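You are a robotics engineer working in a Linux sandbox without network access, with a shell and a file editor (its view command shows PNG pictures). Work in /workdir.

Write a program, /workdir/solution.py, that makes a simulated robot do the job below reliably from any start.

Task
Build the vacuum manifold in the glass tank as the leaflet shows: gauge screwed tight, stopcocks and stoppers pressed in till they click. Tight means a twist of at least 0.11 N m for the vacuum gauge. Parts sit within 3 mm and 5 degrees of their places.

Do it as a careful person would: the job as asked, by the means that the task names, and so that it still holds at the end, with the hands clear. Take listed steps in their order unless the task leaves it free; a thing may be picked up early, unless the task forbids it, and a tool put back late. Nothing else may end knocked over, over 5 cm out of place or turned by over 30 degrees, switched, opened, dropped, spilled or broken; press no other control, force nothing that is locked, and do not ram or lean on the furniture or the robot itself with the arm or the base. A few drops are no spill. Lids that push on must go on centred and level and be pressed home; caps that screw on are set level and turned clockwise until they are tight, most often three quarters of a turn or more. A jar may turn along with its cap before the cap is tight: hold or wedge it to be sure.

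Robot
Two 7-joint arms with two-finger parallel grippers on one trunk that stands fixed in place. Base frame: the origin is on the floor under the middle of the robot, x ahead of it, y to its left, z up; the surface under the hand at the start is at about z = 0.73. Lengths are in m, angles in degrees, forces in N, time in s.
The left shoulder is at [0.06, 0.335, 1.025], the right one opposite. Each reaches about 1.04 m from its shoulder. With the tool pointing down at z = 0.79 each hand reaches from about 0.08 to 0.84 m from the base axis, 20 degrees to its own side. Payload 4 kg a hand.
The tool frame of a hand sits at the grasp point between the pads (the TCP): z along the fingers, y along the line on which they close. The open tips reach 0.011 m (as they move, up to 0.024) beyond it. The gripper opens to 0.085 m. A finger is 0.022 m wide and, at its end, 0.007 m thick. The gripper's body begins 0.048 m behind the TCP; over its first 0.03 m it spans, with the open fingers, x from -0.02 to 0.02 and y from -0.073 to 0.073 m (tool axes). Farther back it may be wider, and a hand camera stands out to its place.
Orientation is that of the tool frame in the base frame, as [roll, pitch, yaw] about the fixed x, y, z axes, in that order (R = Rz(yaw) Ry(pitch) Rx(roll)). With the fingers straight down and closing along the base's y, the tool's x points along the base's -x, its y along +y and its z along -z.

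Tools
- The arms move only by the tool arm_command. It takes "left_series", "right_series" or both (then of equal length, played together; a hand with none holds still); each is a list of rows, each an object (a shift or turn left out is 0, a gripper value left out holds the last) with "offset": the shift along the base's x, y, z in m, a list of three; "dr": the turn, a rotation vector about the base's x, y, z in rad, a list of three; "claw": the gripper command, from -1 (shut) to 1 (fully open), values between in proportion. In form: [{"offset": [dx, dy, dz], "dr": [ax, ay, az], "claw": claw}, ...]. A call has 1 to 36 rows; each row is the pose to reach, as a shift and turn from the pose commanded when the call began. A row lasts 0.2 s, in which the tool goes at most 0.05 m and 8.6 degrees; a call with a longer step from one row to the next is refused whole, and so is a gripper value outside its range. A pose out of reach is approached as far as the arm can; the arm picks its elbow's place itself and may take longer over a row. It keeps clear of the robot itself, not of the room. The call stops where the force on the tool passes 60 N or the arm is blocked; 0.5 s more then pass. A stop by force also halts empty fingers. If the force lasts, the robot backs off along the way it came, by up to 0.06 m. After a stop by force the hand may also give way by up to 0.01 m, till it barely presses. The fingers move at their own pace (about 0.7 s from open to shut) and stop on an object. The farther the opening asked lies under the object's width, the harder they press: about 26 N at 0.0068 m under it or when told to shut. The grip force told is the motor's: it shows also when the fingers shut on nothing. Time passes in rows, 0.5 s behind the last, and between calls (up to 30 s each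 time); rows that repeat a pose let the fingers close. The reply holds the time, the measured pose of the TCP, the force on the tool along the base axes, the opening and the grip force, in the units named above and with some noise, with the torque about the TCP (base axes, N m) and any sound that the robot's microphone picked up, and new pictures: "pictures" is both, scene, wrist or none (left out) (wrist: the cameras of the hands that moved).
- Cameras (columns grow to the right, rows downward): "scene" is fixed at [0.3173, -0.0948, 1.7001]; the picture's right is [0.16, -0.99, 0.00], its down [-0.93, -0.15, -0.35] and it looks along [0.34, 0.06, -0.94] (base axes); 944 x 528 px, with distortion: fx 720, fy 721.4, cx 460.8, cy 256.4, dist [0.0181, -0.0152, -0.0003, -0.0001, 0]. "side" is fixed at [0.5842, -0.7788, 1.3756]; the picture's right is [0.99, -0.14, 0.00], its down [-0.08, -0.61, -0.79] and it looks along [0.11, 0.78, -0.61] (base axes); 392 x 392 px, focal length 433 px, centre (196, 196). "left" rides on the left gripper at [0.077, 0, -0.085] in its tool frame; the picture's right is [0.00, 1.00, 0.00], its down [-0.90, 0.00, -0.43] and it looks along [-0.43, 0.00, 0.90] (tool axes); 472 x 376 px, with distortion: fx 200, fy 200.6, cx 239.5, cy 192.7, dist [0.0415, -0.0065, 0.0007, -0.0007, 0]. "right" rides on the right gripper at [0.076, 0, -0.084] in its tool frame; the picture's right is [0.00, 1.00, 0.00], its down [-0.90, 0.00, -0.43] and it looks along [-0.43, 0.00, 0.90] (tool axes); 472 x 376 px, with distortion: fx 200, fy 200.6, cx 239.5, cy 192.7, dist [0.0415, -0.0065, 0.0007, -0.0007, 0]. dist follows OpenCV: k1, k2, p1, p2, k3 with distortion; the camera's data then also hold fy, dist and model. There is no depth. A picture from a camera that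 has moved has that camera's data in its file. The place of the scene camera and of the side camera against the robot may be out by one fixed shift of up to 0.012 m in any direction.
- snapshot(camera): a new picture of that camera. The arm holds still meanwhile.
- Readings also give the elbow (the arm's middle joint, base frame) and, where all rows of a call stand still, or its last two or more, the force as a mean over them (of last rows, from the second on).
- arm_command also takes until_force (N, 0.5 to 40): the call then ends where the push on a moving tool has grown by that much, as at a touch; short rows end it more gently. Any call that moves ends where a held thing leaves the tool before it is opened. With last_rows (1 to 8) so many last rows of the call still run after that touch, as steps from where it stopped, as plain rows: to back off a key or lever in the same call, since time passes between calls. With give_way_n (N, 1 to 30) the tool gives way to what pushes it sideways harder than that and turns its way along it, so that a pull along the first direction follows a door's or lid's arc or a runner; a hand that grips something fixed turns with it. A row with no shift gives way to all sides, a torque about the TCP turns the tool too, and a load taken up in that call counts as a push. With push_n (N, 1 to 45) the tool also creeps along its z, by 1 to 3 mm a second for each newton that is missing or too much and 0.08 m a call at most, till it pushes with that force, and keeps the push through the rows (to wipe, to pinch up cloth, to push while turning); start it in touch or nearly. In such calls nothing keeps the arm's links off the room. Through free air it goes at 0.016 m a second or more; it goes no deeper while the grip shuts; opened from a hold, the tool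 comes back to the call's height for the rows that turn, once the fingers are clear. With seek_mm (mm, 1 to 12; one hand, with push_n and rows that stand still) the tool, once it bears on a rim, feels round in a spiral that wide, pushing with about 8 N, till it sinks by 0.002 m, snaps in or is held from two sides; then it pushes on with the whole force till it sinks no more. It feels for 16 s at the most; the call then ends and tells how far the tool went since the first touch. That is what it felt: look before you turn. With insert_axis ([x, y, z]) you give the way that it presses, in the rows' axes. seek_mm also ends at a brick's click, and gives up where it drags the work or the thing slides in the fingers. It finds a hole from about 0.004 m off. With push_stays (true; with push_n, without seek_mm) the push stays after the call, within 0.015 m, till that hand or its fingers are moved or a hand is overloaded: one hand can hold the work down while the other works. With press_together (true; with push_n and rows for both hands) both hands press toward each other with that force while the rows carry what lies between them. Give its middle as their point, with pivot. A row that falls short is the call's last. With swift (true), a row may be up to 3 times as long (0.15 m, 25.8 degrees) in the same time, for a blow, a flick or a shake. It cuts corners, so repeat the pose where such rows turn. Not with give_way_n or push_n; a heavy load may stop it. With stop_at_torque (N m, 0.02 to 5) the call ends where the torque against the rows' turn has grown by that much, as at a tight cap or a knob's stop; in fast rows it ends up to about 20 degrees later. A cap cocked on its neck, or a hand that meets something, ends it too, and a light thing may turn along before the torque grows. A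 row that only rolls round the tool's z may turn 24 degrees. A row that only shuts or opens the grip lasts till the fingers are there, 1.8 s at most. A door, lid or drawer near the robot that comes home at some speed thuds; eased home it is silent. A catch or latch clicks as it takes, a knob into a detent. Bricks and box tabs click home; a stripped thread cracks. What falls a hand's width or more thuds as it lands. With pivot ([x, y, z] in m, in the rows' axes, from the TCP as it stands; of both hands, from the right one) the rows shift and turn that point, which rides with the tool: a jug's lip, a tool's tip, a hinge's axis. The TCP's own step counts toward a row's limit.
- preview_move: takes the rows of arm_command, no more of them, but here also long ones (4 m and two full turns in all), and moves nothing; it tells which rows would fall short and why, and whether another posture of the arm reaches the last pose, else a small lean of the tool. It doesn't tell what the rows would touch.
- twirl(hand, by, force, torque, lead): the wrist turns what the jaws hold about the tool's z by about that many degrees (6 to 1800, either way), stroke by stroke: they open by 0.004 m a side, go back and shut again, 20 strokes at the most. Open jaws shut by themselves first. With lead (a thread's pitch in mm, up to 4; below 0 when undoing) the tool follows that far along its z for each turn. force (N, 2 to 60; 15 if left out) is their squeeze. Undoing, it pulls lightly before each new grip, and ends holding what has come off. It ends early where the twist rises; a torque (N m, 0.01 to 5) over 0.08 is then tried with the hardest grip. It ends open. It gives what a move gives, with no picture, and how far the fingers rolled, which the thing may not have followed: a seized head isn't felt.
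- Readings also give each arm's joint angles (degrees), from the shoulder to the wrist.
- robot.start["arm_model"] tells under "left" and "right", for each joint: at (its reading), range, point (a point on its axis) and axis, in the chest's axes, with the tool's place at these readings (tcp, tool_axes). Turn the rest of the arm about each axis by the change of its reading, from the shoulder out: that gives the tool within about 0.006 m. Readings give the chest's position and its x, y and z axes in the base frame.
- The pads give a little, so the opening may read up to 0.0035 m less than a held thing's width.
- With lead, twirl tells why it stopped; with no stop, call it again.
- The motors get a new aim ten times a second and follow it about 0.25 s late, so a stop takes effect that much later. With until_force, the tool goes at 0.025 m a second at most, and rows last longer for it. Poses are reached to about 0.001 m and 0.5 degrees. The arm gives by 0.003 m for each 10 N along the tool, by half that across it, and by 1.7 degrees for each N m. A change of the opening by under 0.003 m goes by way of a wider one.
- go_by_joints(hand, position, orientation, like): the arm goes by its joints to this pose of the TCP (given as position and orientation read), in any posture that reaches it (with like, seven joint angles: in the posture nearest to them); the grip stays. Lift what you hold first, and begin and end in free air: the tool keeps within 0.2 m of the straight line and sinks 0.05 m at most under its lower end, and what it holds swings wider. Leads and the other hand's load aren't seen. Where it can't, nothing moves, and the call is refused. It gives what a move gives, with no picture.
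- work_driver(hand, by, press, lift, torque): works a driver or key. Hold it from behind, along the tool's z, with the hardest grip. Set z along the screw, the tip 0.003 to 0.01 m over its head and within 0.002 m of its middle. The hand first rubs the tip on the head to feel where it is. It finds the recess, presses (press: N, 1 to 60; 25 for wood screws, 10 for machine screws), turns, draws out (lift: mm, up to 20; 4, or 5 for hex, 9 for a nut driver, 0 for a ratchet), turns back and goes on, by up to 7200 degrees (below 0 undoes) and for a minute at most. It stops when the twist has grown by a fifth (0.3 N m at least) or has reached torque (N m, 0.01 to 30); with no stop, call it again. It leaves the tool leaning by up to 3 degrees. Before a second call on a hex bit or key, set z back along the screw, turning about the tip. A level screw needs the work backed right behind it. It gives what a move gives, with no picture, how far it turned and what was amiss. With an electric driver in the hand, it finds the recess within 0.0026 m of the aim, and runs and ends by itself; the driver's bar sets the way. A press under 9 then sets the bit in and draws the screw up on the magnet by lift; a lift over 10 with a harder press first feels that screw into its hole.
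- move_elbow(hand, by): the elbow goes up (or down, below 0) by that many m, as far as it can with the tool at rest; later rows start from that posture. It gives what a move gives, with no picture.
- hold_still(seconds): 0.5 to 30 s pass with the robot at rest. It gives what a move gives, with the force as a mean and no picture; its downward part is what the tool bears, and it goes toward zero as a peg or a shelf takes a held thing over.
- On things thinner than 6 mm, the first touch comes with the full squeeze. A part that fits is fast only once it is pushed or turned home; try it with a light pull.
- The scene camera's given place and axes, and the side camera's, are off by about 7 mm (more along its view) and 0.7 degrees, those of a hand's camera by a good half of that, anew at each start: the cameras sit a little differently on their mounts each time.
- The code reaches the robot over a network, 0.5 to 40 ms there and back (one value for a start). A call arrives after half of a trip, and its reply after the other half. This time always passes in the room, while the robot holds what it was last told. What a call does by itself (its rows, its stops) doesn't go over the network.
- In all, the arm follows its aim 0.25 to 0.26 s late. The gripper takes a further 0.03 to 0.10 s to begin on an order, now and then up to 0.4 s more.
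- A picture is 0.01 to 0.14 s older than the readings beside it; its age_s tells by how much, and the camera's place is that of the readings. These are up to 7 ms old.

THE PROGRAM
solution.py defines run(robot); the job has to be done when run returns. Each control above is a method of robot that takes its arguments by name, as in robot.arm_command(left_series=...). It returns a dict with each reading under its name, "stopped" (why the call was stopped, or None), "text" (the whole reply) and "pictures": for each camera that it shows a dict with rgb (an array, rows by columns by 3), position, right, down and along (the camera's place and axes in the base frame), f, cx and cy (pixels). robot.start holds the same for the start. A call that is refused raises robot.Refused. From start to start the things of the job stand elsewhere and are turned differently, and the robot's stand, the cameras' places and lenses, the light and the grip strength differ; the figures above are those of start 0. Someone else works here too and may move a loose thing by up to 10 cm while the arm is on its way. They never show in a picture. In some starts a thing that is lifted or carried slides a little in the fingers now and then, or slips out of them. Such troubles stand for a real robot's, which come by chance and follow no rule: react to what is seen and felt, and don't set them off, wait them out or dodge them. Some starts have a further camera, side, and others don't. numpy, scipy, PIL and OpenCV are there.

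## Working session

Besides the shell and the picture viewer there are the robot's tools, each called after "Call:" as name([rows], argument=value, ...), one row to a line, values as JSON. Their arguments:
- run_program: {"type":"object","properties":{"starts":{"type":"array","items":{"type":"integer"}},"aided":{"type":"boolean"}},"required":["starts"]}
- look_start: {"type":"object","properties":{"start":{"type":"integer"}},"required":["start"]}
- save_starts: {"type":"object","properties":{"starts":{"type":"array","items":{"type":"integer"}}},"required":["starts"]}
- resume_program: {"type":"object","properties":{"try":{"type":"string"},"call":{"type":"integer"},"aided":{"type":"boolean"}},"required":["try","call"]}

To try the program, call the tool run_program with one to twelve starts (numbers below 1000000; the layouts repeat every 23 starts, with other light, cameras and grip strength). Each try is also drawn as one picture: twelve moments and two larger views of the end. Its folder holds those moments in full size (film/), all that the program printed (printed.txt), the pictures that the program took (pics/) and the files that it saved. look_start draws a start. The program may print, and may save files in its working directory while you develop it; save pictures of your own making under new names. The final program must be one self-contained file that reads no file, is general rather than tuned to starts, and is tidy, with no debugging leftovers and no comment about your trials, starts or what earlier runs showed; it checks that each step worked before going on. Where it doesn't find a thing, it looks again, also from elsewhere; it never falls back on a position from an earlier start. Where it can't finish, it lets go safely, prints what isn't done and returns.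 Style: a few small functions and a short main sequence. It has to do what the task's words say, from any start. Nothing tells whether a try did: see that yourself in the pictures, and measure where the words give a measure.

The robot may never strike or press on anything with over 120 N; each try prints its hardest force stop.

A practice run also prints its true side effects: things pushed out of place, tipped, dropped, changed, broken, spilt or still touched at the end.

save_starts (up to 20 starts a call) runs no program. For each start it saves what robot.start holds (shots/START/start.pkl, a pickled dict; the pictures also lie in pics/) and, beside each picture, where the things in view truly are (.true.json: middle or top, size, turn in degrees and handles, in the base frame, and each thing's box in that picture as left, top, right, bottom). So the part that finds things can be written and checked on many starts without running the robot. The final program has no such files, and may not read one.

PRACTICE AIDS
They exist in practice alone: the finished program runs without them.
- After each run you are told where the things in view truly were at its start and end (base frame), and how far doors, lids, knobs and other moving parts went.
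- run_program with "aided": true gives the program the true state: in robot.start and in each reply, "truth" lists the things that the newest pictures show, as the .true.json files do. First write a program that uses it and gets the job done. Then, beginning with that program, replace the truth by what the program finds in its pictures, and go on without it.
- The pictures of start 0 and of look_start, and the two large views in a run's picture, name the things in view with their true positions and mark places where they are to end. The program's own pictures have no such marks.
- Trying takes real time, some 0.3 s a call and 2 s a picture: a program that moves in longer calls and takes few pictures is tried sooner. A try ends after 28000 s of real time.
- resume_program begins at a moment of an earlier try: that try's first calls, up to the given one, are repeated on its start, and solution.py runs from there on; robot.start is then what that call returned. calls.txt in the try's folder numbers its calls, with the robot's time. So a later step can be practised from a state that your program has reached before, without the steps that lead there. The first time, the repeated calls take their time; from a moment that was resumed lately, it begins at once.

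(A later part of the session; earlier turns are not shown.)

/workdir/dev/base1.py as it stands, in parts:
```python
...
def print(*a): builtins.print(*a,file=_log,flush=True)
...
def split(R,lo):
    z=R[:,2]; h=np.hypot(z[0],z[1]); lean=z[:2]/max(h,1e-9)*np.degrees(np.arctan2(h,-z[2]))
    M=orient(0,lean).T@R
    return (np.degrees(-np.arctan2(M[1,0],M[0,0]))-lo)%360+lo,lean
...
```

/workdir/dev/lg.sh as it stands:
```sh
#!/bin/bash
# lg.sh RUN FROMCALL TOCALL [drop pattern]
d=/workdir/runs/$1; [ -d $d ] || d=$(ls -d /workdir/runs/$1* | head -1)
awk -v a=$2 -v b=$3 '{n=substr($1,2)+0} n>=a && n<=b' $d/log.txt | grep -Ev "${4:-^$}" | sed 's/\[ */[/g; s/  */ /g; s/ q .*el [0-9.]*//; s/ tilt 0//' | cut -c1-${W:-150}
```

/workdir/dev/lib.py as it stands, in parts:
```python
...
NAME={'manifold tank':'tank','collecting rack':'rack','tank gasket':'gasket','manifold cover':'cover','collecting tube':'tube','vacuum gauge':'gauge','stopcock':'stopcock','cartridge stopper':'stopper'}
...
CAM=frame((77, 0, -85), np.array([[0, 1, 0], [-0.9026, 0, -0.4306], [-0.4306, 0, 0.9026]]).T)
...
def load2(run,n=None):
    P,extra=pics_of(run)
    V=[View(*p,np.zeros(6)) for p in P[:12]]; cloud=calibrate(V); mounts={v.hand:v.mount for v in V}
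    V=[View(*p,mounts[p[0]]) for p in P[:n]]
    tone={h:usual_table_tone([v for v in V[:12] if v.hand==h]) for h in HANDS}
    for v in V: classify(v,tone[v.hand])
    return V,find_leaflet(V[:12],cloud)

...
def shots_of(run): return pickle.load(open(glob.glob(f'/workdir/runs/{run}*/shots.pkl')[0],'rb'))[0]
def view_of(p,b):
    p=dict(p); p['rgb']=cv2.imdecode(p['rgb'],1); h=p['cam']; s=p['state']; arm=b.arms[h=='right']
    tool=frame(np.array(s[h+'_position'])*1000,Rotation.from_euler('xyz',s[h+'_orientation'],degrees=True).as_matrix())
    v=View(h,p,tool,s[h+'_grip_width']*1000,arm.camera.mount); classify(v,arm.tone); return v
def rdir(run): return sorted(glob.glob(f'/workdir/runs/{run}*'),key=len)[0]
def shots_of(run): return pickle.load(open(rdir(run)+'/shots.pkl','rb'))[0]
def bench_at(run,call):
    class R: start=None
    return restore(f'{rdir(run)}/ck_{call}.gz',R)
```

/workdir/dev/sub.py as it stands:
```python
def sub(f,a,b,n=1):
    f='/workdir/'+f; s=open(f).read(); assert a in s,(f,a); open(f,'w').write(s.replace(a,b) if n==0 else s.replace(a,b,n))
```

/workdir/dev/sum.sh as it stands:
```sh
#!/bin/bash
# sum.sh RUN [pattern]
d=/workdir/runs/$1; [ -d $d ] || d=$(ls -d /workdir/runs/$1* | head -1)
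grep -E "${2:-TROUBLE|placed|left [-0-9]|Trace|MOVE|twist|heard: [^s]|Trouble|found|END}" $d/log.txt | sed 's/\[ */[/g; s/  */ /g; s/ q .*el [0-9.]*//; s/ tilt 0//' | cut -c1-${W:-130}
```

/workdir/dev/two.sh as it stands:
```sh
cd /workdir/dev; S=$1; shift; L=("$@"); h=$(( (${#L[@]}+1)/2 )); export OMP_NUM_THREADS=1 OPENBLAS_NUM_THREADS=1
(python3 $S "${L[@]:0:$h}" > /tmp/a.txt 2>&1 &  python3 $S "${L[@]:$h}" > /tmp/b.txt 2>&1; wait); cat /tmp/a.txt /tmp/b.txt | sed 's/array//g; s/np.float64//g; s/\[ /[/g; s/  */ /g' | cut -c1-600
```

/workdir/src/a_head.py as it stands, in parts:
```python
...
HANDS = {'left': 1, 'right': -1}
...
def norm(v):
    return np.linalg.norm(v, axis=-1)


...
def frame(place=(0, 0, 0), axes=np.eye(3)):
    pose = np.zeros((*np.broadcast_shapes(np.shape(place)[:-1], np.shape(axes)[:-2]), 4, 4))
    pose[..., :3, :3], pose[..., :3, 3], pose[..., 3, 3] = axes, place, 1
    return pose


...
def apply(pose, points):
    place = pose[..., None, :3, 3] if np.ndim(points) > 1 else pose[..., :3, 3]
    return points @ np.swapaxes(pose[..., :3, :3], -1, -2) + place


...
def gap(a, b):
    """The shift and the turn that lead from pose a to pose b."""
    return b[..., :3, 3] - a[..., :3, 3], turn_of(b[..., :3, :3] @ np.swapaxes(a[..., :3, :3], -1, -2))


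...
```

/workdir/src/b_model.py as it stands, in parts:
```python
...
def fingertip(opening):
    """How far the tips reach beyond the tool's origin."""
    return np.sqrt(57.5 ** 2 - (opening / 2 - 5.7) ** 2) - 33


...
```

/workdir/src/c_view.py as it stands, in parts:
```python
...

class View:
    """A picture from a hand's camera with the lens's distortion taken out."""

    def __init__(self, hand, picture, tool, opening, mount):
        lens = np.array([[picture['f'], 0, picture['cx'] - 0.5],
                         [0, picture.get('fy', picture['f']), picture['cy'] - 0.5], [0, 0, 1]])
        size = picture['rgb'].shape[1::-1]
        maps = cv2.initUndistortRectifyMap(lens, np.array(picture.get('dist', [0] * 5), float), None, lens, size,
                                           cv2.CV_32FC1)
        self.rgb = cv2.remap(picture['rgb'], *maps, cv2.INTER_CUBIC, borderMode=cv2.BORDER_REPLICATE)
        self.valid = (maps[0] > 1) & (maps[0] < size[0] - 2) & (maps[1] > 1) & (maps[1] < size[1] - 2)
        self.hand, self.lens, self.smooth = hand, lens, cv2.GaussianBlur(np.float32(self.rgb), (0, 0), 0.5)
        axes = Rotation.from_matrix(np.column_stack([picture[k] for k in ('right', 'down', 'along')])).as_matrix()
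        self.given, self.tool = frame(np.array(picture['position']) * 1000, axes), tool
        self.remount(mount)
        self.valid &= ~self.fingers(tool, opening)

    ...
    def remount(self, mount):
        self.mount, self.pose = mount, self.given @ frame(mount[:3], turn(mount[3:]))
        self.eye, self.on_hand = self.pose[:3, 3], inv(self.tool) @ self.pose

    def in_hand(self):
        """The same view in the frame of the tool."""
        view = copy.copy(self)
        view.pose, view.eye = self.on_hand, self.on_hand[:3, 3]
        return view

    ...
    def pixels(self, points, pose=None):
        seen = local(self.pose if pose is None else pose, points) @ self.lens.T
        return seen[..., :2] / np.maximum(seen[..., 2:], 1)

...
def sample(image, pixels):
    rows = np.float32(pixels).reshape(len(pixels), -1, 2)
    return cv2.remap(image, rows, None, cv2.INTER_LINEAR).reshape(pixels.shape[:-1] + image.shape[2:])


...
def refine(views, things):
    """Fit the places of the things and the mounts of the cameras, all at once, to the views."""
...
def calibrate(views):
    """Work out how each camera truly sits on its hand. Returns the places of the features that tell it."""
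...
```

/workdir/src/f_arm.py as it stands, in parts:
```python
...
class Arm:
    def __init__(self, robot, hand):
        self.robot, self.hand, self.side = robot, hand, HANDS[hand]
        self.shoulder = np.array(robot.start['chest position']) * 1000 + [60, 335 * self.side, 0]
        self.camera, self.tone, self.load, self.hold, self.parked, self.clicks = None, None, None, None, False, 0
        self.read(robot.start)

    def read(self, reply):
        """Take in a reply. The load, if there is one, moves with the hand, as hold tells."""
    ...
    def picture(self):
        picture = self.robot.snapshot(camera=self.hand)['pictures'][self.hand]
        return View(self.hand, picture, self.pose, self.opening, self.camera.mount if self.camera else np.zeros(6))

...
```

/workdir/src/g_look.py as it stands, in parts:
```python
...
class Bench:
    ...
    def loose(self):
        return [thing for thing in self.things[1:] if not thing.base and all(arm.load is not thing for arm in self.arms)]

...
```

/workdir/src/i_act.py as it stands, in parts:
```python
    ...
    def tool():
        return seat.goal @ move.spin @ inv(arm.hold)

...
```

View /workdir/pics/a.png

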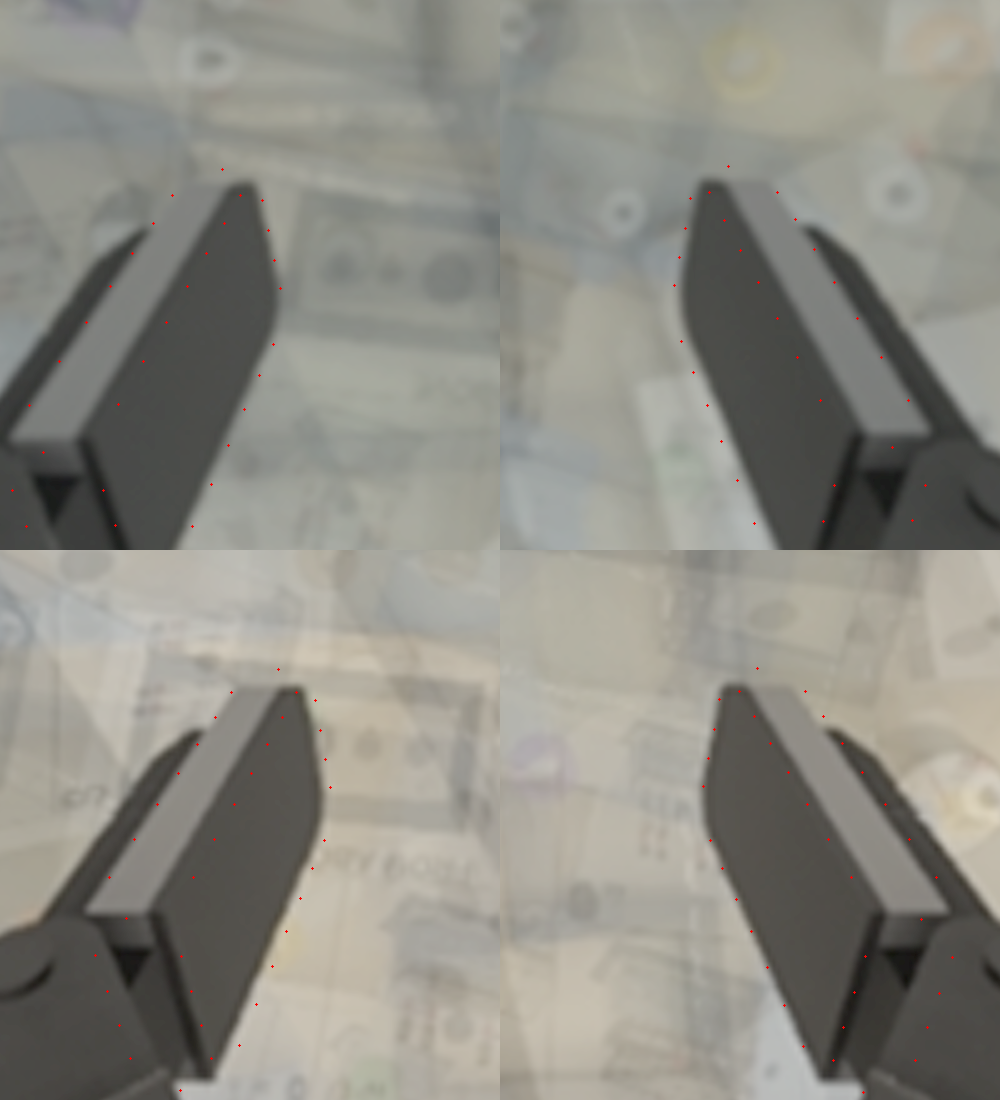

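```bash
cd /workdir/dev; cat > t42.py <<'E'
from lib import *
def first_bench(run): return bench_at(run,sorted(int(f.split('ck_')[1][:-3]) for f in glob.glob(rdir(run)+'/ck_*'))[0])[0]
def pad_profile(v,op,side):
    tip=fingertip(op); ys=np.arange(-5,13,0.1); zs=np.arange(tip-30,tip-6,1.0)
    P=np.stack(np.broadcast_arrays(11.,side*(op/2+ys[None]),zs[:,None]),-1)
    return ys,sample(v.smooth,v.pixels(P)).mean((0,2))
def pad_edge(v,op,side):
    ys,p=pad_profile(v,op,side); g=np.gradient(ndimage.gaussian_filter1d(p,3)); ok=(ys>-1.5)&(ys<4.5); return ys[ok][np.argmax(g[ok])]
if __name__=='__main__':
  for run in sys.argv[1:]:
    S=shots_of(run); b=first_bench(run); out=[]
    for i,p in enumerate(S[:60]):
        if i<21 and i%6: continue
        v=view_of(p,b).in_hand(); op=p['state'][p['cam']+'_grip_width']*1000
        l,r=pad_edge(v,op,-1),pad_edge(v,op,1); out.append(f"{i}{p['cam'][0]}{op:.0f}:{(r-l)/2:+.1f}/{(l+r)/2:.1f}")
    print(run,*out)
E
python3 t42.py 032_start1 032_start9 032_start3
```

```text
032_start1 0l85:+0.2/2.0 6r85:-0.4/1.7 12r85:-0.7/1.2 18r85:-0.3/0.9 21l14:+0.0/0.7 22l35:+0.1/1.5 23l38:+0.7/1.4 24l16:-1.2/1.0 25l16:-1.0/1.0 26l15:-1.2/1.0 27r85:-0.4/1.1 28r85:-0.0/1.1 29r85:-0.6/1.4 30r85:-0.7/1.1 31l15:-0.9/1.0 32l15:-1.2/1.0 33l15:-0.8/0.9 34l15:-0.9/0.9 35l15:+0.4/0.9 36l15:+0.7/0.9 37l38:+0.4/1.4 38l38:+0.5/1.4 39l38:-0.3/1.3 40l38:-0.7/1.6 41l38:-0.9/1.6 42l38:+0.8/1.5 43l15:-1.0/1.1 44l15:-1.1/1.1 45l15:-1.5/1.1 46l15:-1.2/1.1 47l15:-1.1/1.1 48l15:-1.1/1.1 49l15:-1.2/1.1 50l15:-1.2/1.1 51l15:+0.9/1.1 52l15:+0.6/1.0 53l38:+0.6/1.4 54l38:+0.3/1.2 55l38:-0.5/1.1 56l38:-0.6/1.3 57l38:-0.2/1.1 58l38:-0.1/1.2 59l38:-0.0/1.2
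032_start9 0l85:-0.5/1.9 6r86:-0.5/1.5 12l85:-0.2/1.1 18l85:+0.4/1.0 21l36:+0.7/1.2 22l14:+0.6/0.9 23l36:+0.9/1.2 24l38:+0.2/1.4 25l16:+0.2/1.1 26l16:+0.3/1.2 27l38:+0.4/1.6 28l38:+0.6/1.7 29l16:+0.3/1.2 30l16:+0.3/1.1 31l38:+0.3/1.5 32l38:+0.3/1.6 33l16:+0.6/1.1 34l16:+0.7/1.1 35l38:+0.4/1.9 36l16:+0.9/1.0 37l16:+0.7/0.9 38l82:+0.4/1.7 39l82:+0.6/1.9 40l60:+0.1/1.1 41l82:+0.6/1.9 42l82:+0.5/1.7 43l82:+0.8/1.6
032_start3 0l85:-0.6/1.6 6r85:-0.1/1.0 12r85:-0.1/1.6 18l85:-0.1/1.4 21r85:-0.4/1.5 22l36:+1.1/1.6 23l14:-0.3/0.9 24l14:-0.4/0.9 25l14:-0.3/0.9 26l14:-0.4/0.9 27l14:+0.7/0.9 28l14:+0.5/0.9 29l35:+0.6/1.8 30l35:+0.3/1.9 31l35:+0.4/1.7 32l35:+0.5/1.6 33l35:+0.6/1.8 34l14:-0.3/0.9 35l14:-0.5/0.9 36l36:-0.2/1.6 37l38:+0.4/1.7 38l16:+0.4/1.0 39l16:+0.1/1.0 40l38:+0.5/1.3 41l38:+0.1/1.4 42l16:+0.3/1.0 43l16:+0.2/1.0 44l38:-0.2/1.5 45l38:-0.2/1.5 46l15:+0.2/0.9 47l15:+0.4/0.9 48l38:-0.5/1.8 49l38:-0.2/1.8 50l15:+0.5/1.0 51l15:+0.5/1.0 52l83:+0.5/1.8 53l83:+0.5/1.7 54l60:-0.0/1.1 55l82:+0.6/1.8 56l82:+0.3/1.7 57l82:+0.5/1.8 58l60:+0.3/1.4 59l83:+0.0/1.9
```

```bash
cd /workdir/dev; cat > t43.py <<'E'
from t42 import *
for run in sys.argv[1:]:
    S=shots_of(run); b=first_bench(run)
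    for i,p in list(enumerate(S))[22:44]:
        if p['cam']!='left': continue
        v=view_of(p,b); op=p['state'][p['cam']+'_grip_width']*1000; h=v.in_hand(); l,r=pad_edge(h,op,-1),pad_edge(h,op,1)
        G=inv(v.tool)@v.given; print(i,f'{op:.0f} {(r-l)/2:+.1f}',G[:3,3],gap(CAM,G)[1],np.int_(p['state']['left_joint angles']),p['cx'],p.get('age_s'))
E
python3 t43.py 032_start1
```

```text
22 35 +0.1 [ 76.06   0.22 -84.84] [-0.01 -0.06 -0.1 ] [ 26  55  28  52 -24  75  -2] 239.5 0.049
23 38 +0.7 [ 76.38   0.86 -85.04] [-0.03  0.12 -0.08] [ 0 58 10 44 -9 77 93] 239.5 0.021
24 16 -1.2 [ 76.7   -0.98 -84.9 ] [ 0.05 -0.02 -0.08] [ 24  54  42  49 -33  85 -82] 239.5 0.053
25 16 -1.0 [ 76.99  -0.78 -84.99] [ 0.03 -0.08 -0.03] [ 29  58  46  47 -27  85 -87] 239.5 0.031
26 15 -1.2 [ 76.98  -0.92 -84.91] [ 0.05  0.   -0.04] [ 29  57  45  45 -27  87 -87] 239.5 0.042
31 15 -0.9 [ 77.02  -0.66 -85.11] [ 0.07 -0.08 -0.09] [ 25  54  44  47 -33  87 -82] 239.5 0.049
32 15 -1.2 [ 76.91  -0.86 -84.91] [ 0.1  -0.02 -0.06] [ 25  55  44  50 -33  84 -81] 239.5 0.033
33 15 -0.8 [ 76.75  -0.71 -85.08] [ 0.01 -0.03 -0.1 ] [ 25  54  43  48 -32  86 -82] 239.5 0.039
34 15 -0.9 [ 76.71  -0.78 -84.79] [ 0.   -0.02 -0.05] [ 25  55  42  50 -32  84 -82] 239.5 0.046
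35 15 +0.4 [ 76.77   0.41 -84.91] [-0.08  0.04 -0.07] [-2 57  8 33 -8 89 92] 239.5 0.03
36 15 +0.7 [ 76.77   0.78 -85.16] [-0.08  0.04 -0.  ] [-1 58  9 41 -9 80 94] 239.5 0.038
37 38 +0.4 [ 76.75   0.53 -84.91] [-0.05  0.02 -0.1 ] [-18  43  -4  80 -19  42 118] 239.5 0.051
38 38 +0.5 [ 76.23   0.59 -84.94] [-0.08  0.08 -0.08] [-16  53   7  58 -30  69  68] 239.5 0.032
39 38 -0.3 [ 76.12  -0.22 -85.16] [-0.02 -0.03 -0.06] [ 26  55  38  63 -11  63   7] 239.5 0.04
40 38 -0.7 [ 76.89  -0.42 -84.97] [ 0.02 -0.04 -0.05] [  5  43  30  85 -50  50 -13] 239.5 0.044
41 38 -0.9 [ 77.08  -0.57 -85.04] [ 0.1  -0.01 -0.03] [ 48  77  76  53 -28  72 -98] 239.5 0.046
42 38 +0.8 [ 76.88   0.95 -85.04] [-0.08  0.06 -0.05] [  0  59  15  44 -13  77  95] 239.5 0.053
43 15 -1.0 [ 76.72  -0.74 -84.87] [ 0.01 -0.06 -0.02] [ 25  55  47  50 -37  86 -79] 239.5 0.033
```

```bash
cd /workdir/dev; cat > t44.py <<'E'
from lib import *
for run in sys.argv[1:]:
    S=shots_of(run)
    for h in HANDS:
        R=[];D=[];A=[]
        for p in S:
            if p['cam']!=h: continue
            s=p['state']; tool=frame(np.array(s[h+'_position'])*1000,Rotation.from_euler('xyz',s[h+'_orientation'],degrees=True).as_matrix())
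            G=np.column_stack([p[k] for k in('right','down','along')]); R.append(tool[:3,:3]); D.append(np.array(p['position'])*1000-tool[:3,3]); A.append(Rotation.from_matrix(G).as_matrix())
        R,D,A=map(np.array,(R,D,A)); n=len(R)
        if n<6: continue
        out=[]
        for RR in (R,A@CAM[:3,:3].T):
            M=np.concatenate([RR,np.tile(np.eye(3),(n,1,1))],2).reshape(-1,6); x=np.linalg.lstsq(M,D.ravel(),rcond=None)[0]; res=(D.ravel()-M@x).reshape(-1,3); out+=[x,res.std(0)]
        w=Rotation.from_matrix(A@CAM[:3,:3].T@R.transpose(0,2,1)).as_rotvec(degrees=True); M=np.concatenate([R,np.tile(np.eye(3),(n,1,1))],2).reshape(-1,6); x=np.linalg.lstsq(M,w.ravel(),rcond=None)[0]
        print(run,h[0],n,*out,'rot',x,(w.ravel()-M@x).std().round(3))
print(S[0]['position'],S[0]['right'],S[0]['state']['left_position'],S[0]['state']['left_orientation'])
E
python3 t44.py 032_start1 032_start9 032_start3 032_start8 032_start12 032_start16 024 030
```

```text
032_start1 l 140 [ 76.86   0.01 -84.59  -0.87   0.05   0.39] [0.17 0.17 0.16] [ 76.88   0.09 -84.55  -0.92  -0.01   0.4 ] [0.16 0.16 0.16] rot [ 0.    0.02 -0.   -0.05  0.04  0.05] 0.03
032_start1 r 36 [ 76.86   0.   -84.55  -0.64   0.02   0.36] [0.16 0.18 0.17] [ 76.88   0.06 -84.52  -0.73  -0.05   0.35] [0.14 0.18 0.16] rot [ 0.01  0.01 -0.02 -0.05  0.05  0.03] 0.03
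032_start9 l 34 [ 76.8    0.06 -84.77  -0.5   -0.71   0.22] [0.16 0.17 0.15] [ 76.82   0.01 -84.67  -0.47  -0.61   0.34] [0.16 0.16 0.15] rot [ 0.    0.02  0.01  0.07 -0.02 -0.01] 0.029
032_start9 r 10 [ 76.86  -0.07 -84.76  -0.32  -0.5    0.31] [0.17 0.16 0.18] [ 76.87  -0.11 -84.69  -0.29  -0.41   0.39] [0.16 0.14 0.19] rot [-0.    0.01 -0.02  0.07 -0.04 -0.03] 0.028
032_start3 l 51 [ 76.84  -0.08 -84.51  -0.12  -0.59   0.34] [0.15 0.17 0.14] [ 76.88   0.08 -84.42   0.04  -0.52   0.39] [0.14 0.18 0.2 ] rot [-0.    0.02 -0.04  0.02 -0.12  0.09] 0.028
032_start3 r 10 [ 76.74  -0.09 -84.62   0.02  -0.36   0.25] [0.2  0.17 0.19] [ 76.75   0.02 -84.48   0.19  -0.28   0.38] [0.2  0.16 0.18] rot [ 0.01  0.03  0.01  0.01 -0.12  0.13] 0.028
032_start8 l 9 [ 77.12  -0.08 -84.49   0.8    0.45   0.4 ] [0.14 0.12 0.1 ] [ 77.15  -0.13 -84.4    0.76   0.44   0.44] [0.16 0.14 0.1 ] rot [-0.    0.03 -0.01  0.02  0.03 -0.06] 0.029
032_start8 r 15 [ 76.86   0.04 -84.61   0.57   0.42   0.22] [0.19 0.18 0.13] [ 76.86  -0.01 -84.59   0.53   0.41   0.24] [0.18 0.18 0.13] rot [-0.    0.    0.    0.02  0.03 -0.04] 0.031
032_start12 l 22 [ 76.93  -0.02 -84.66  -0.58   0.23   0.2 ] [0.12 0.13 0.19] [ 76.94  -0.04 -84.59  -0.55   0.23   0.26] [0.12 0.11 0.18] rot [ 0.    0.01 -0.02  0.   -0.04 -0.04] 0.029
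032_start12 r 11 [ 76.86   0.06 -84.73  -0.48   0.11   0.14] [0.12 0.15 0.18] [ 76.88   0.05 -84.68  -0.39   0.12   0.17] [0.12 0.13 0.18] rot [-0.    0.02  0.    0.   -0.06 -0.01] 0.03
032_start16 l 16 [ 76.91   0.   -84.57  -0.79   0.55   0.38] [0.16 0.17 0.2 ] [ 76.92  -0.05 -84.56  -0.87   0.4    0.4 ] [0.14 0.16 0.17] rot [-0.    0.01  0.01 -0.09  0.05 -0.07] 0.031
032_start16 r 8 [ 76.92  -0.08 -84.88  -0.69   0.26   0.06] [0.16 0.19 0.09] [ 76.92  -0.16 -84.82  -0.75   0.12   0.07] [0.13 0.16 0.13] rot [ 0.    0.01  0.03 -0.07  0.04 -0.06] 0.031
024 l 37 [ 77.58   0.05 -84.04   0.38  -0.61   0.44] [0.15 0.17 0.16] [ 77.6    0.08 -84.06   0.27  -0.63   0.37] [0.15 0.15 0.18] rot [ 0.01  0.02 -0.06 -0.01  0.07 -0.03] 0.029
024 r 15 [ 76.88  -0.02 -84.61   0.39  -0.39   0.28] [0.12 0.17 0.19] [ 76.91   0.   -84.57   0.26  -0.4    0.25] [0.08 0.15 0.19] rot [ 0.    0.02  0.01 -0.01  0.08  0.03] 0.029
030 l 40 [ 77.54  -0.02 -84.27   0.36  -0.55   0.29] [0.16 0.16 0.15] [ 77.58   0.03 -84.27   0.28  -0.58   0.23] [0.15 0.14 0.15] rot [-0.    0.03 -0.02 -0.02  0.06  0.  ] 0.03
030 r 26 [ 76.9   -0.03 -84.78   0.35  -0.45   0.04] [0.14 0.15 0.15] [ 76.88  -0.02 -84.77   0.27  -0.45   0.07] [0.16 0.15 0.15] rot [ 0.01  0.    0.01 -0.01  0.05  0.04] 0.035
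[0.58 0.08 1.  ] [-0.26  0.96  0.  ] [0.6529, 0.1004, 0.9152] [179.7, -0.5, -164.8]
```

```bash
cd /workdir; bash dev/sum.sh 032_start1 "TROUBLE|placed|left [-0-9]|Trace|MOVE|heard|found|hold " | sed -n 72,135p
```

```text
[267 400] TROUBLE the tube did not go in
[282 411] found tube [726.3 369.3 771. ] 0 0.74 [-0.8 -2.5 0. ] T[0.7 0.7 0. ]
[282 411] found tube [729.7 333.8 771. ] 0 0.46 [0.1 -3. 0. ] T[1.3 -0.8 0. ]
[315 456] found tank [685.4 151.2 778. ] 0 0.62 [-0.2 0.7 0. ] T[0.6 -0.2 0. ] dyaw -0.2
[315 456] found tube [729.8 333.2 771. ] 0 0.66 [0.2 -0.6 0. ] T[1.2 -0.2 0. ]
[315 456] found tube [724.1 404.3 794.5] 0 0.5 None T[0.9 -0.3 -23.5]
[316 456] MOVE tube [724.1 404.3 794.5] 0 left 7.1 lean 0 open 38 21 to seat
[324 472] TROUBLE the fingers did not shut on the tube as they should
[336 483] found tube [724. 404.2 794.5] 0 0.5 [0.4 0.3 0. ] T[1. -0.2 -23.5]
[337 483] MOVE tube [724. 404.2 794.5] 0 left 7.1 lean 0 open 38 21 to seat
[348 504] TROUBLE the fingers did not shut on the tube as they should
[360 516] found tube [723.8 404.2 794.5] 0 0.49 [0.2 0.3 0. ] T[1.2 -0.2 -23.5]
[361 516] MOVE tube [723.8 404.2 794.5] 0 left 7.0 lean 0 open 38 21 to seat
[369 534] TROUBLE the fingers did not shut on the tube as they should
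[384 548] found tube [723.8 404.1 794.5] 0 0.46 [0.5 0.2 0. ] T[1.2 -0.1 -23.5]
[385 548] MOVE tube [723.8 404.1 794.5] 0 left 7.0 lean 0 open 38 21 to seat
[393 562] TROUBLE the fingers did not shut on the tube as they should
[393 562] TROUBLE the fingers did not shut on the tube as they should
[405 574] found tube [723.9 404.3 794.5] 0 0.48 [1.1 0.4 0. ] T[1.1 -0.3 -23.5]
[406 574] MOVE tube [723.9 404.3 794.5] 0 left 7.1 lean 0 open 38 21 to seat
[416 590] TROUBLE the fingers did not shut on the tube as they should
[428 601] found tube [723.8 404.3 794.5] 0 0.5 [0.4 0.3 0. ] T[1.2 -0.3 -23.5]
[429 601] MOVE tube [723.8 404.3 794.5] 0 left 7.0 lean 0 open 38 21 to seat
[439 622] TROUBLE the fingers did not shut on the tube as they should
[451 634] found tube [723.6 406.8 771. ] 0 0.41 [0.3 3. -23.5] T[1.4 -2.8 0. ]
[452 634] MOVE tube [726.3 369.3 771. ] 0 left 7.0 lean 0 open 38 21 to seat
[461 652] hold tube 0.53 change 14.0 [-12.9 -0.1 3.6] [0. -10.3 -0. ] T[0.3 5.9 4.5]
[463 654] hold kept tube 0.55 T[-0.5 4.4 6. ] tilt 10
[468 661] left 27.2 off [1.5 0.3] 0
[469 663] TROUBLE the tube did not go in
[471 664] hold kept tube 0.54 T[-0.5 3.4 5.6] tilt 8
[473 666] hold kept tube 0.53 T[-0. 3.3 5.9] tilt 8
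[480 674] left 27.5 off [1. -0.] 0
[481 676] TROUBLE the tube did not go in
[483 678] hold kept tube 0.53 T[0.4 3.2 5.3] tilt 8
[485 679] hold tube 0.49 change 3.1 [-2.7 0.1 -1.3] [-0. 0.1 -0. ] T[-0. 5.6 5. ] tilt 7
[495 692] left 28.3 off [-0.4 -0.7] 0
[496 694] TROUBLE the tube did not go in
[498 695] hold tube 0.58 change 30.2 [-28.2 -0. 4.9] [0. -21.5 0. ] T[0.6 17.6 17.4] tilt 5
[500 697] hold kept tube 0.45 T[0.6 10.4 21.8] tilt 26
[508 707] left 27.2 off [0.4 0.9] 0
[509 709] TROUBLE the tube did not go in
[511 715] hold kept tube 0.45 T[0.9 -14.9 25.7] tilt 36
[513 716] hold kept tube 0.52 T?
[525 731] left 17.9 off [-0.4 2.9] 0
[526 732] TROUBLE the tube did not go in
[531 744] MOVE tube [596.7 333.8 725.6] 0 left 10.1 lean 0 open 38 21 to seat
[535 750] TROUBLE the tube stands a little otherwise than planned for
[536 750] MOVE tube [596.4 339.4 725.6] 0 left 10.1 lean 0 open 38 21 to seat
[546 762] TROUBLE the fingers did not shut on the tube as they should
[670 940] MOVE tube [729.8 333.2 771. ] 0 left 10.7 lean 8 open 38 21 to seat
[681 958] hold tube 0.53 change 14.4 [-7.3 -0. 11.7] [0. -4.7 -0. ] T[-1.5 -8.7 13.8] tilt 3
[683 960] hold kept tube 0.53 T[-1.6 -8.2 13.9] tilt 3
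[691 970] left 18.7 off [-0.8 0.8] 0
[692 973] TROUBLE the tube did not go in
[729 1022] found tube [722.9 398.3 794.5] 180 0.48 None T[1.1 0.7 -23.5]
[729 1022] found tube [598.1 304.8 737.7] 90 0.44 None T[-0.1 19.2 0.3] tilt 90
[732 1034] hold kept tube 0.49 T[-1.2 -8.2 14.6] tilt 3
[734 1035] hold tube 0.54 change 6.9 [6.7 -0. -0.4] [-0. 4.5 -0. ] T[-0.6 -4.5 12.7] tilt 3
[741 1045] left 20.9 off [-1.5 -0.6] 0
[742 1047] TROUBLE the tube did not go in
[744 1048] hold kept tube 0.53 T[-0.6 -6.2 12.5] tilt 2
[746 1050] hold kept tube 0.54 T[-0.3 -5.3 11.8] tilt 2
[752 1058] left 20.7 off [-0.3 0.4] 0
```

```bash
cd /workdir; bash dev/sum.sh 032_start3 "TROUBLE|placed|left [-0-9]|Trace|MOVE|heard|found|hold |dab" | sed -n 26,100p
```

```text
[75 139] dab 0 [0.8 -0.3 -3.8] [0.1 -0.2 -0.1]
[79 149] left 14.0 off [-0.3 -1.3] 0
[80 154] TROUBLE the rack did not go in
[82 155] hold rack 0.71 change 2.0 [-1.6 -0.1 0.4] [0. -1.8 -0.1] T[-0. -0.1 0.8] tilt 1 dyaw 0.4
[86 172] dab 0 [1.3 2.1 -4.4] [-0.3 0.4 -0.3]
[89 177] left 42.7 off [3. 1.2] 0
[90 180] TROUBLE the rack did not go in
[92 181] hold rack 0.71 change 1.5 [1.4 -0. 0.1] [0. 1.1 -0. ] T[-0.2 0.4 0.5] tilt 4 dyaw 0.6
[95 192] dab 0 [1.7 0.8 -5.4] [-0. 0.2 0. ]
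[98 197] left 45.3 off [1.3 -0.4] 0
[99 200] TROUBLE the rack did not go in
[101 202] hold rack 0.65 change 0.5 [0.4 0. -0.1] [-0. 0.3 0. ] T[0.7 1. 0.1] tilt 3 dyaw 0.1
[106 214] dab 0 [1.4 0.5 -6. ] [-0.2 0.1 -0.1]
[109 222] left 42.4 off [1.3 -0.3] 0
[110 225] TROUBLE the rack did not go in
[112 230] hold rack 0.5 change 3.7 [-3.2 0.1 1.1] [-0. -1.4 0. ] T[1.1 -0.5 2.2] tilt 2 dyaw -0.2
[114 231] hold rack 0.54 change 1.1 [-0. 0.1 -0.7] [-0. -0.5 0.1] T[0.9 0.2 1.5] tilt 4 dyaw -0.2
[119 237] left 0.4 off [-0.4 -1.2] 0
[121 239] TROUBLE the rack did not go in
[133 250] found rack [405. 110.1 770.5] 0 0.76 [2. 0. 0.] T[-0. 0.9 -0.5] dyaw 0.5
[134 250] MOVE rack [405. 110.1 770.5] 0 left 0.9 lean 0 open 36 36 to seat
[147 268] hold rack 0.74 change 1.3 [-1. -0.1 0.4] [-0. -0.6 -0.1] T[0.1 0.1 0.7] dyaw 0.2
[151 279] dab 0 [0.8 2.3 -5.3] [0.2 -0.1 0.1]
[154 286] left 20.7 off [1.3 0.8] 0
[155 291] TROUBLE the rack did not go in
[157 292] hold rack 0.66 change 0.8 [0.5 -0.1 0.4] [-0. 0.3 0.1] T[-0.6 0.5 0.6] tilt 1 dyaw -0.5
[161 303] dab 0 [1.3 1.9 -4.7] [0.2 -0.1 0.2]
[164 310] left -0.7 off [1.7 -0.1] 0
[167 313] placed rack 0.79 True [1.3 -0. 0. ] [0. 0. 0.1] T[0.2 0.1 -0.5] dyaw 0.4
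[168 313] MOVE tube [462.7 244.2 771. ] 0 left 9.0 lean 0 open 38 27 to seat
[176 327] hold kept tube 0.88 T[-0.9 0.7 0.5]
[178 328] hold kept tube 0.9 T[-0.2 0.6 0.3]
[182 334] dab 0 [0.3 0.2 -3.9] [-0.2 0.1 -0.1]
[184 337] left 0.2 off [0.2 -0. ] 0
[187 340] MOVE tube [512.7 192.2 771. ] 0 left 12.0 lean 8 open 38 21 to seat
[199 362] hold kept tube 0.88 T[0.1 1.3 0.5]
[201 364] hold kept tube 0.88 T[-0.3 1. -0.3]
[205 370] dab 0 [-0.6 -0.7 -5.2] [0.3 -0.1 -0.2]
[207 373] left 0.4 off [-0.5 -0. ] 0
[210 375] MOVE tube [487.8 218.1 771. ] 0 left 7.6 lean 0 open 38 21 to seat
[223 394] hold tube 0.48 change 3.0 [-2.9 0. 0.4] [0. 0.1 -0. ] T[1.8 1.8 0.6]
[225 396] hold kept tube 0.62 T[1.8 1.8 1. ]
[228 400] dab 0 [0.3 -0.4 -3.4] [-0.1 0.2 0.1]
[230 404] left -0.8 off [0.1 -0.6] 0
[233 407] MOVE tube [537.6 166.3 771. ] 0 left 9.3 lean 8 open 38 21 to seat
[245 426] hold kept tube 0.45 T[-0.8 0.2 0.8]
[247 427] hold kept tube 0.49 T[-0.4 -0.4 0.9] tilt 1
[253 435] dab 0 [0.2 -0.3 -4. ] [-0. 0.2 0.1]
[255 439] left -0.3 off [0.4 -0.9] 0
[258 441] MOVE gasket [566.7 -10.8 735.5] 0 left 2.7 lean 0 open 82 82 to seat
[271 454] hold gasket 0.8 change 0.9 [-0.3 0. 0.4] [0. -0. 0.3] T[-0. 0.3 0.1] dyaw 0.0
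[275 464] dab 0 [0.6 0.3 -3.2] [-0.2 -0. 0.1]
[277 467] left -1.8 off [0.7 -0.1] 0
[280 470] placed gasket 0.82 True [0.5 -0.5 0. ] [0. 0. 0.] T[0.1 0.3 -0.5] dyaw 0.3
[281 470] MOVE cover [718.4 -194.5 739. ] 0 left 10.2 lean 16 open 82 82 to seat
[297 490] hold cover 0.84 change 1.1 [-0.3 -0.1 0.6] [0.1 0.2 -0.2] T[0. 0.2 1.3] dyaw 0.0
[300 499] dab 0 [0.3 0.7 -4.2] [-0.5 -0. -0. ]
[302 502] left -1.0 off [0.1 0.7] 0
[305 505] placed cover 0.96 True [0.3 1. 0. ] [0. 0. 0.1] T[-0.7 0.8 0. ] dyaw 0.2
[308 513] MOVE gauge [816.9 -183.5 750. ] 0 right 3.2 lean 16 open 59.7 59.7 to seat
[310 516] Traceback (most recent call last):
```

```bash
cd /workdir; bash dev/lg.sh 032_start3 66 100 "snap|CHECK" | cut -c1-140
```

```text
[66 120] l arm 6 until_force=4 p [405. 111.4 819.7] w 35.8 F [0.1, 0.2, -0.3] Mz 0.02
[67 121] l arm 2 p [403.4 110.8 817.5] w 36.4 F [0.0, -0.4, 0.5] Mz 0.0
[68 122] l arm 1 p [403.5 110.9 817.4] w 14.1 F [-0.5, 1.1, -0.1] Mz 0.01
[69 124] l arm 3 p [402.7 111.5 837.9] w 14.1 F [0.1, 0.4, -0.9] Mz 0.0
[70 128] l arm 20 p [664.1 126.2 944.2] w 14.1 F [0.6, 0.1, -0.3] Mz -0.05
[71 128] hold rack 0.66 change 2.5 [-2.2 -0.1 0.1] [0. -2.6 0. ] T[0.3 0.6 -0.2] dyaw 0.3
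[71 128] seen * tank 0.85 was 0.8 [-0.2 -0.6 0. ] 0.1 T[-0.5 1.1 0. ] dyaw 0.3
[72 130] l arm 7 p [665.8 71.9 919.1] w 14.1 F [0.7, 0.0, -1.1] Mz -0.01
[72 130] aim rack [662.5 67.9 742. ] 0
[73 132] l arm 2 p [670. 71.4 921.6] w 14.1 F [-0.3, 0.3, -0.6] Mz 0.02
[74 132] l arm 2 p [671.7 72.2 922.1] w 14.1 F [-0.6, 0.4, 0.2] Mz -0.01
[75 139] l arm 32 until_force=15 p [663.6 68.1 909.7] w 14.1 F [2.4, 0.9, -1.3] Mz -0.01
[75 139] dab 0 [0.8 -0.3 -3.8] [0.1 -0.2 -0.1]
[76 141] l arm 17 until_force=2.5 p [663.2 67.6 880.1] w 14.1 F [0.6, 0.5, -1.6] Mz -0.04 stopped in row 8 (left hand): the force on the too
[77 146] l arm 23 until_force=2.5 p [662.8 68.2 852.9] w 14.1 F [-0.3, 0.8, 0.1] Mz 0.01
[78 148] l arm 22 until_force=2.5 p [663.5 67.9 851.5] w 14.1 F [-0.6, 0.1, -1.1] Mz -0.01 stopped in row 3 (left hand): the force on the to
[79 149] l arm 6 push_n=3 give_way_n=1 p [663.4 67.7 843.5] w 14.1 F [-0.8, 0.9, -1.3] Mz -0.01
[79 149] left 14.0 off [-0.3 -1.3] 0
[80 154] l arm 21 p [663.5 67.7 924.6] w 14.1 F [0.0, 0.2, -0.3] Mz 0.01
[80 154] TROUBLE the rack did not go in
[81 155] l arm 3 p [662.7 129. 941.7] w 14.1 F [0.4, -0.3, -1.0] Mz -0.02
[82 155] hold rack 0.71 change 2.0 [-1.6 -0.1 0.4] [0. -1.8 -0.1] T[-0. -0.1 0.8] tilt 1 dyaw 0.4
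[82 155] seen * tank 0.74 was 0.8 [0.1 0. 0. ] -0.2 T[-0.5 1.1 0. ] dyaw 0.5
[83 158] l arm 7 p [664.7 70.7 920.4] w 14.1 F [-0.2, -0.9, -1.3] Mz 0.0
[83 158] aim rack [662.5 67.9 742. ] 0
[84 159] l arm 3 p [672.7 71.6 922.7] w 14.1 F [0.3, 0.1, -1.4] Mz 0.0
[85 162] l arm 2 p [672.7 72.9 921.6] w 14.1 F [0.3, -0.6, -0.6] Mz 0.01
[86 172] l arm 31 until_force=15 p [667.7 70.5 909.5] w 14.1 F [-0.3, 0.0, -0.4] Mz 0.01
[86 172] dab 0 [1.3 2.1 -4.4] [-0.3 0.4 -0.3]
[87 174] l arm 17 until_force=2.5 p [667.4 70.7 873. ] w 14.1 F [-0.9, 2.2, -1.2] Mz -0.06 stopped in row 10 (left hand): the force on the t
[88 175] l arm 20 until_force=2.5 p [667.7 70.9 872.9] w 14.1 F [-3.2, 0.8, 1.0] Mz -0.13 stopped in row 3 (left hand): the force on the too
[89 177] l arm 6 push_n=3 give_way_n=1 p [667.6 71. 872.6] w 14.1 F [-0.1, -0.4, 3.0] Mz -0.11
[89 177] left 42.7 off [3. 1.2] 0
[90 180] l arm 14 p [668. 71.5 922.5] w 14.1 F [-0.6, 0.1, 0.2] Mz 0.0
[90 180] TROUBLE the rack did not go in
[91 181] l arm 4 p [664.9 171.9 941.9] w 14.1 F [-0.2, 0.3, -0.5] Mz 0.01
[92 181] hold rack 0.71 change 1.5 [1.4 -0. 0.1] [0. 1.1 -0. ] T[-0.2 0.4 0.5] tilt 4 dyaw 0.6
[92 181] seen * tank 0.98 was 0.8 [-0.2 0.2 0. ] 0.1 T[-0.4 0.8 0. ] dyaw 0.4
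[93 184] l arm 10 p [662.5 69.4 922.2] w 14.1 F [-0.4, -0.3, -0.5] Mz 0.02
[93 184] aim rack [662.4 68.2 742. ] 0
[94 185] l arm 3 p [672.1 72.5 922.6] w 14.1 F [0.5, 0.0, -0.9] Mz -0.01
[95 192] l arm 32 until_force=15 p [666.2 69.1 908.5] w 14.1 F [-0.9, 2.3, -0.2] Mz -0.02
[95 192] dab 0 [1.7 0.8 -5.4] [-0. 0.2 0. ]
[96 194] l arm 16 until_force=2.5 p [665.7 68.8 882.3] w 14.1 F [-1.8, 1.6, -1.0] Mz -0.01 stopped in row 7 (left hand): the force on the to
[97 195] l arm 24 until_force=2.5 p [665.9 69. 881.5] w 14.1 F [-2.6, 1.6, -0.1] Mz -0.02 stopped in row 2 (left hand): the force on the too
[98 197] l arm 6 push_n=3 give_way_n=1 p [665.5 69.5 875.2] w 14.1 F [-0.2, 1.0, -0.6] Mz 0.01
[98 197] left 45.3 off [1.3 -0.4] 0
[99 200] l arm 14 p [665.9 69.4 923. ] w 14.1 F [0.1, -1.0, -1.4] Mz -0.02
[99 200] TROUBLE the rack did not go in
[100 202] l arm 4 p [663.2 169. 944.3] w 14.1 F [-0.4, 0.4, -0.8] Mz -0.01
```

```bash
cd /workdir; python3 - <<'E'
import sys; sys.path.insert(0,'dev')
from sub import sub
sub('src/c_view.py','''class View:
    """A picture from a hand's camera with the lens's distortion taken out."""

    def __init__(self, hand, picture, tool, opening, mount):''','''def camera_pose(picture):
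    axes = np.column_stack([picture[k] for k in ('right', 'down', 'along')])
    return frame(np.array(picture['position']) * 1000, Rotation.from_matrix(axes).as_matrix())


class View:
    """A picture from a hand's camera with the lens's distortion taken out. The camera is said to ride in its
    socket on the tool; mount is the shift and turn by which it sits otherwise."""

    def __init__(self, hand, picture, tool, opening, socket, mount):''')
sub('src/c_view.py','''        axes = Rotation.from_matrix(np.column_stack([picture[k] for k in ('right', 'down', 'along')])).as_matrix()
        self.given, self.tool = frame(np.array(picture['position']) * 1000, axes), tool
''','''        self.given, self.tool = tool @ socket, tool
''')
sub('src/f_arm.py','''        self.read(robot.start)
''','''        self.read(robot.start)
        self.socket = inv(self.pose) @ camera_pose(robot.start['pictures'][hand])
''')
sub('src/f_arm.py','''        return View(self.hand, picture, self.pose, self.opening, self.camera.mount if self.camera else np.zeros(6))''',
'''        mount = self.camera.mount if self.camera else np.zeros(6)
        return View(self.hand, picture, self.pose, self.opening, self.socket, mount)''')
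sub('dev/lib.py',"V=[View(*p,np.zeros(6)) for p in P[:12]]","V=[View(*p,CAM,np.zeros(6)) for p in P[:12]]")
sub('dev/lib.py',"V=[View(*p,mounts[p[0]]) for p in P[:n]]","V=[View(*p,CAM,mounts[p[0]]) for p in P[:n]]")
sub('dev/lib.py',"s[h+'_grip_width']*1000,arm.camera.mount)","s[h+'_grip_width']*1000,getattr(arm,'socket',CAM),arm.camera.mount)")
E
cat >> dev/lib.py <<'E'
def first_bench(run): return bench_at(run,sorted(int(f.split('ck_')[1][:-3]) for f in glob.glob(rdir(run)+'/ck_*'))[0])[0]
def true_of(p,thing):
    same=[t for t in p['state'].get('truth',[]) if NAME.get(t['name'],t['name'].split()[0])==thing.kind]
    mid=apply(thing.pose,thing.shape.middle-Y*2.7*(thing.kind=='stopcock'))
    t=min(same,key=lambda t:norm(np.array(t['centre'])*1000-mid),default=None)
    return (np.array(t['centre'])*1000-mid,t) if t and norm(np.array(t['centre'])*1000-mid)<30 else (None,None)
def recal(run,n=21):
    """bench of an old run with the mounts worked out anew"""
    S=shots_of(run); b=first_bench(run); old=[a.camera.mount for a in b.arms]
    for a in b.arms: a.camera.mount=np.zeros(6); a.socket=CAM
    V=[view_of(p,b) for p in S[:n]]; calibrate(V[:12]); first={v.hand:v.mount for v in V[:12]}
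    for v in V: v.remount(first[v.hand])
    for _ in range(2): refine(V,[t for t in b.loose() if t.score>0.5])
    for a in b.arms: a.camera=[v for v in V if v.hand==a.hand][0]
    return b,S,V,first
E
cd dev; cat > t45.py <<'E'
from t42 import *
for run in sys.argv[1:]:
    b0=first_bench(run); b,S,V,first=recal(run)
    for name,bb in (('old',b0),('new',b)):
        D=[]
        for t in bb.loose():
            d=[true_of(p,t)[0] for p in S[:21]]; d=[x for x in d if x is not None]
            if d: D.append(d[0][:2])
        print(run,name,len(D),np.mean(D,0),np.std(D,0))
    for a in b.arms:
        print('  ',a.hand,first[a.hand],a.camera.mount); out=[]
        for i,p in enumerate(S[:60]):
            if p['cam']==a.hand and (i>20 or i%3==0):
                v=view_of(p,b).in_hand(); op=p['state'][p['cam']+'_grip_width']*1000; l,r=pad_edge(v,op,-1),pad_edge(v,op,1); out.append((r-l)/2)
        print('   fingers',np.mean(out).round(2),np.std(out).round(2),len(out))
E
bash two.sh t45.py 032_start1 032_start9 032_start3 024
```

```text
032_start1 old 16 [1.17 0.2 ] [0.31 0.29]
032_start1 new 16 [0.18 0.1 ] [0.25 0.33]
 left [1.25 -2.31 0.34 -0.29 0.28 0.09] [1.74 -2.14 0.78 -0.26 0.2 0.18]
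 fingers -0.15 0.03 38
 right [2.28 -2.38 -2.84 -0.21 -0.18 -0.04] [2.36 -1.8 -2.76 -0.09 -0.19 0.03]
 fingers 0.14 0.02 8
032_start9 old 16 [0.19 0.4 ] [0.3 0.31]
032_start9 new 16 [0.05 0.17] [0.28 0.28]
 left [-1.37 2.33 -3.36 -0.28 -0.39 0.19] [-0.47 2.66 -3.37 -0.24 -0.53 0.18]
 fingers 0.11 0.02 27
 right [-0.67 1.16 8.75 -0.29 0.04 0.1 ] [-0.99 1.42 9.03 -0.24 0.09 0.11]
 fingers -0.1 0.0 3
032_start3 old 16 [-0.67 0.48] [0.16 0.36]
032_start3 new 16 [0.1 0.21] [0.3 0.26]
 left [-1.65 -0.26 3.28 0.3 -0.22 0.02] [-1.17 -1.11 3.14 0.17 -0.3 0.07]
 fingers 0.22 0.02 42
 right [-3. -1.43 -0.51 0.25 -0.03 -0.18] [-3.49 -1.65 -0.91 0.19 0.05 -0.12]
 fingers -0.27 0.02 4
024 old 16 [-0.23 0.46] [0.27 0.31]
024 new 16 [-0.11 -0.06] [0.26 0.29]
 left [2.67 4.88 0.64 0.58 0.35 -0.35] [3.01 4.32 0.53 0.54 0.28 -0.31]
 fingers -0.16 0.02 30
 right [-0.77 -2.76 0.51 0.26 0. -0.2 ] [-1.08 -2.67 0.68 0.29 0.02 -0.05]
 fingers -0.24 0.02 8
```

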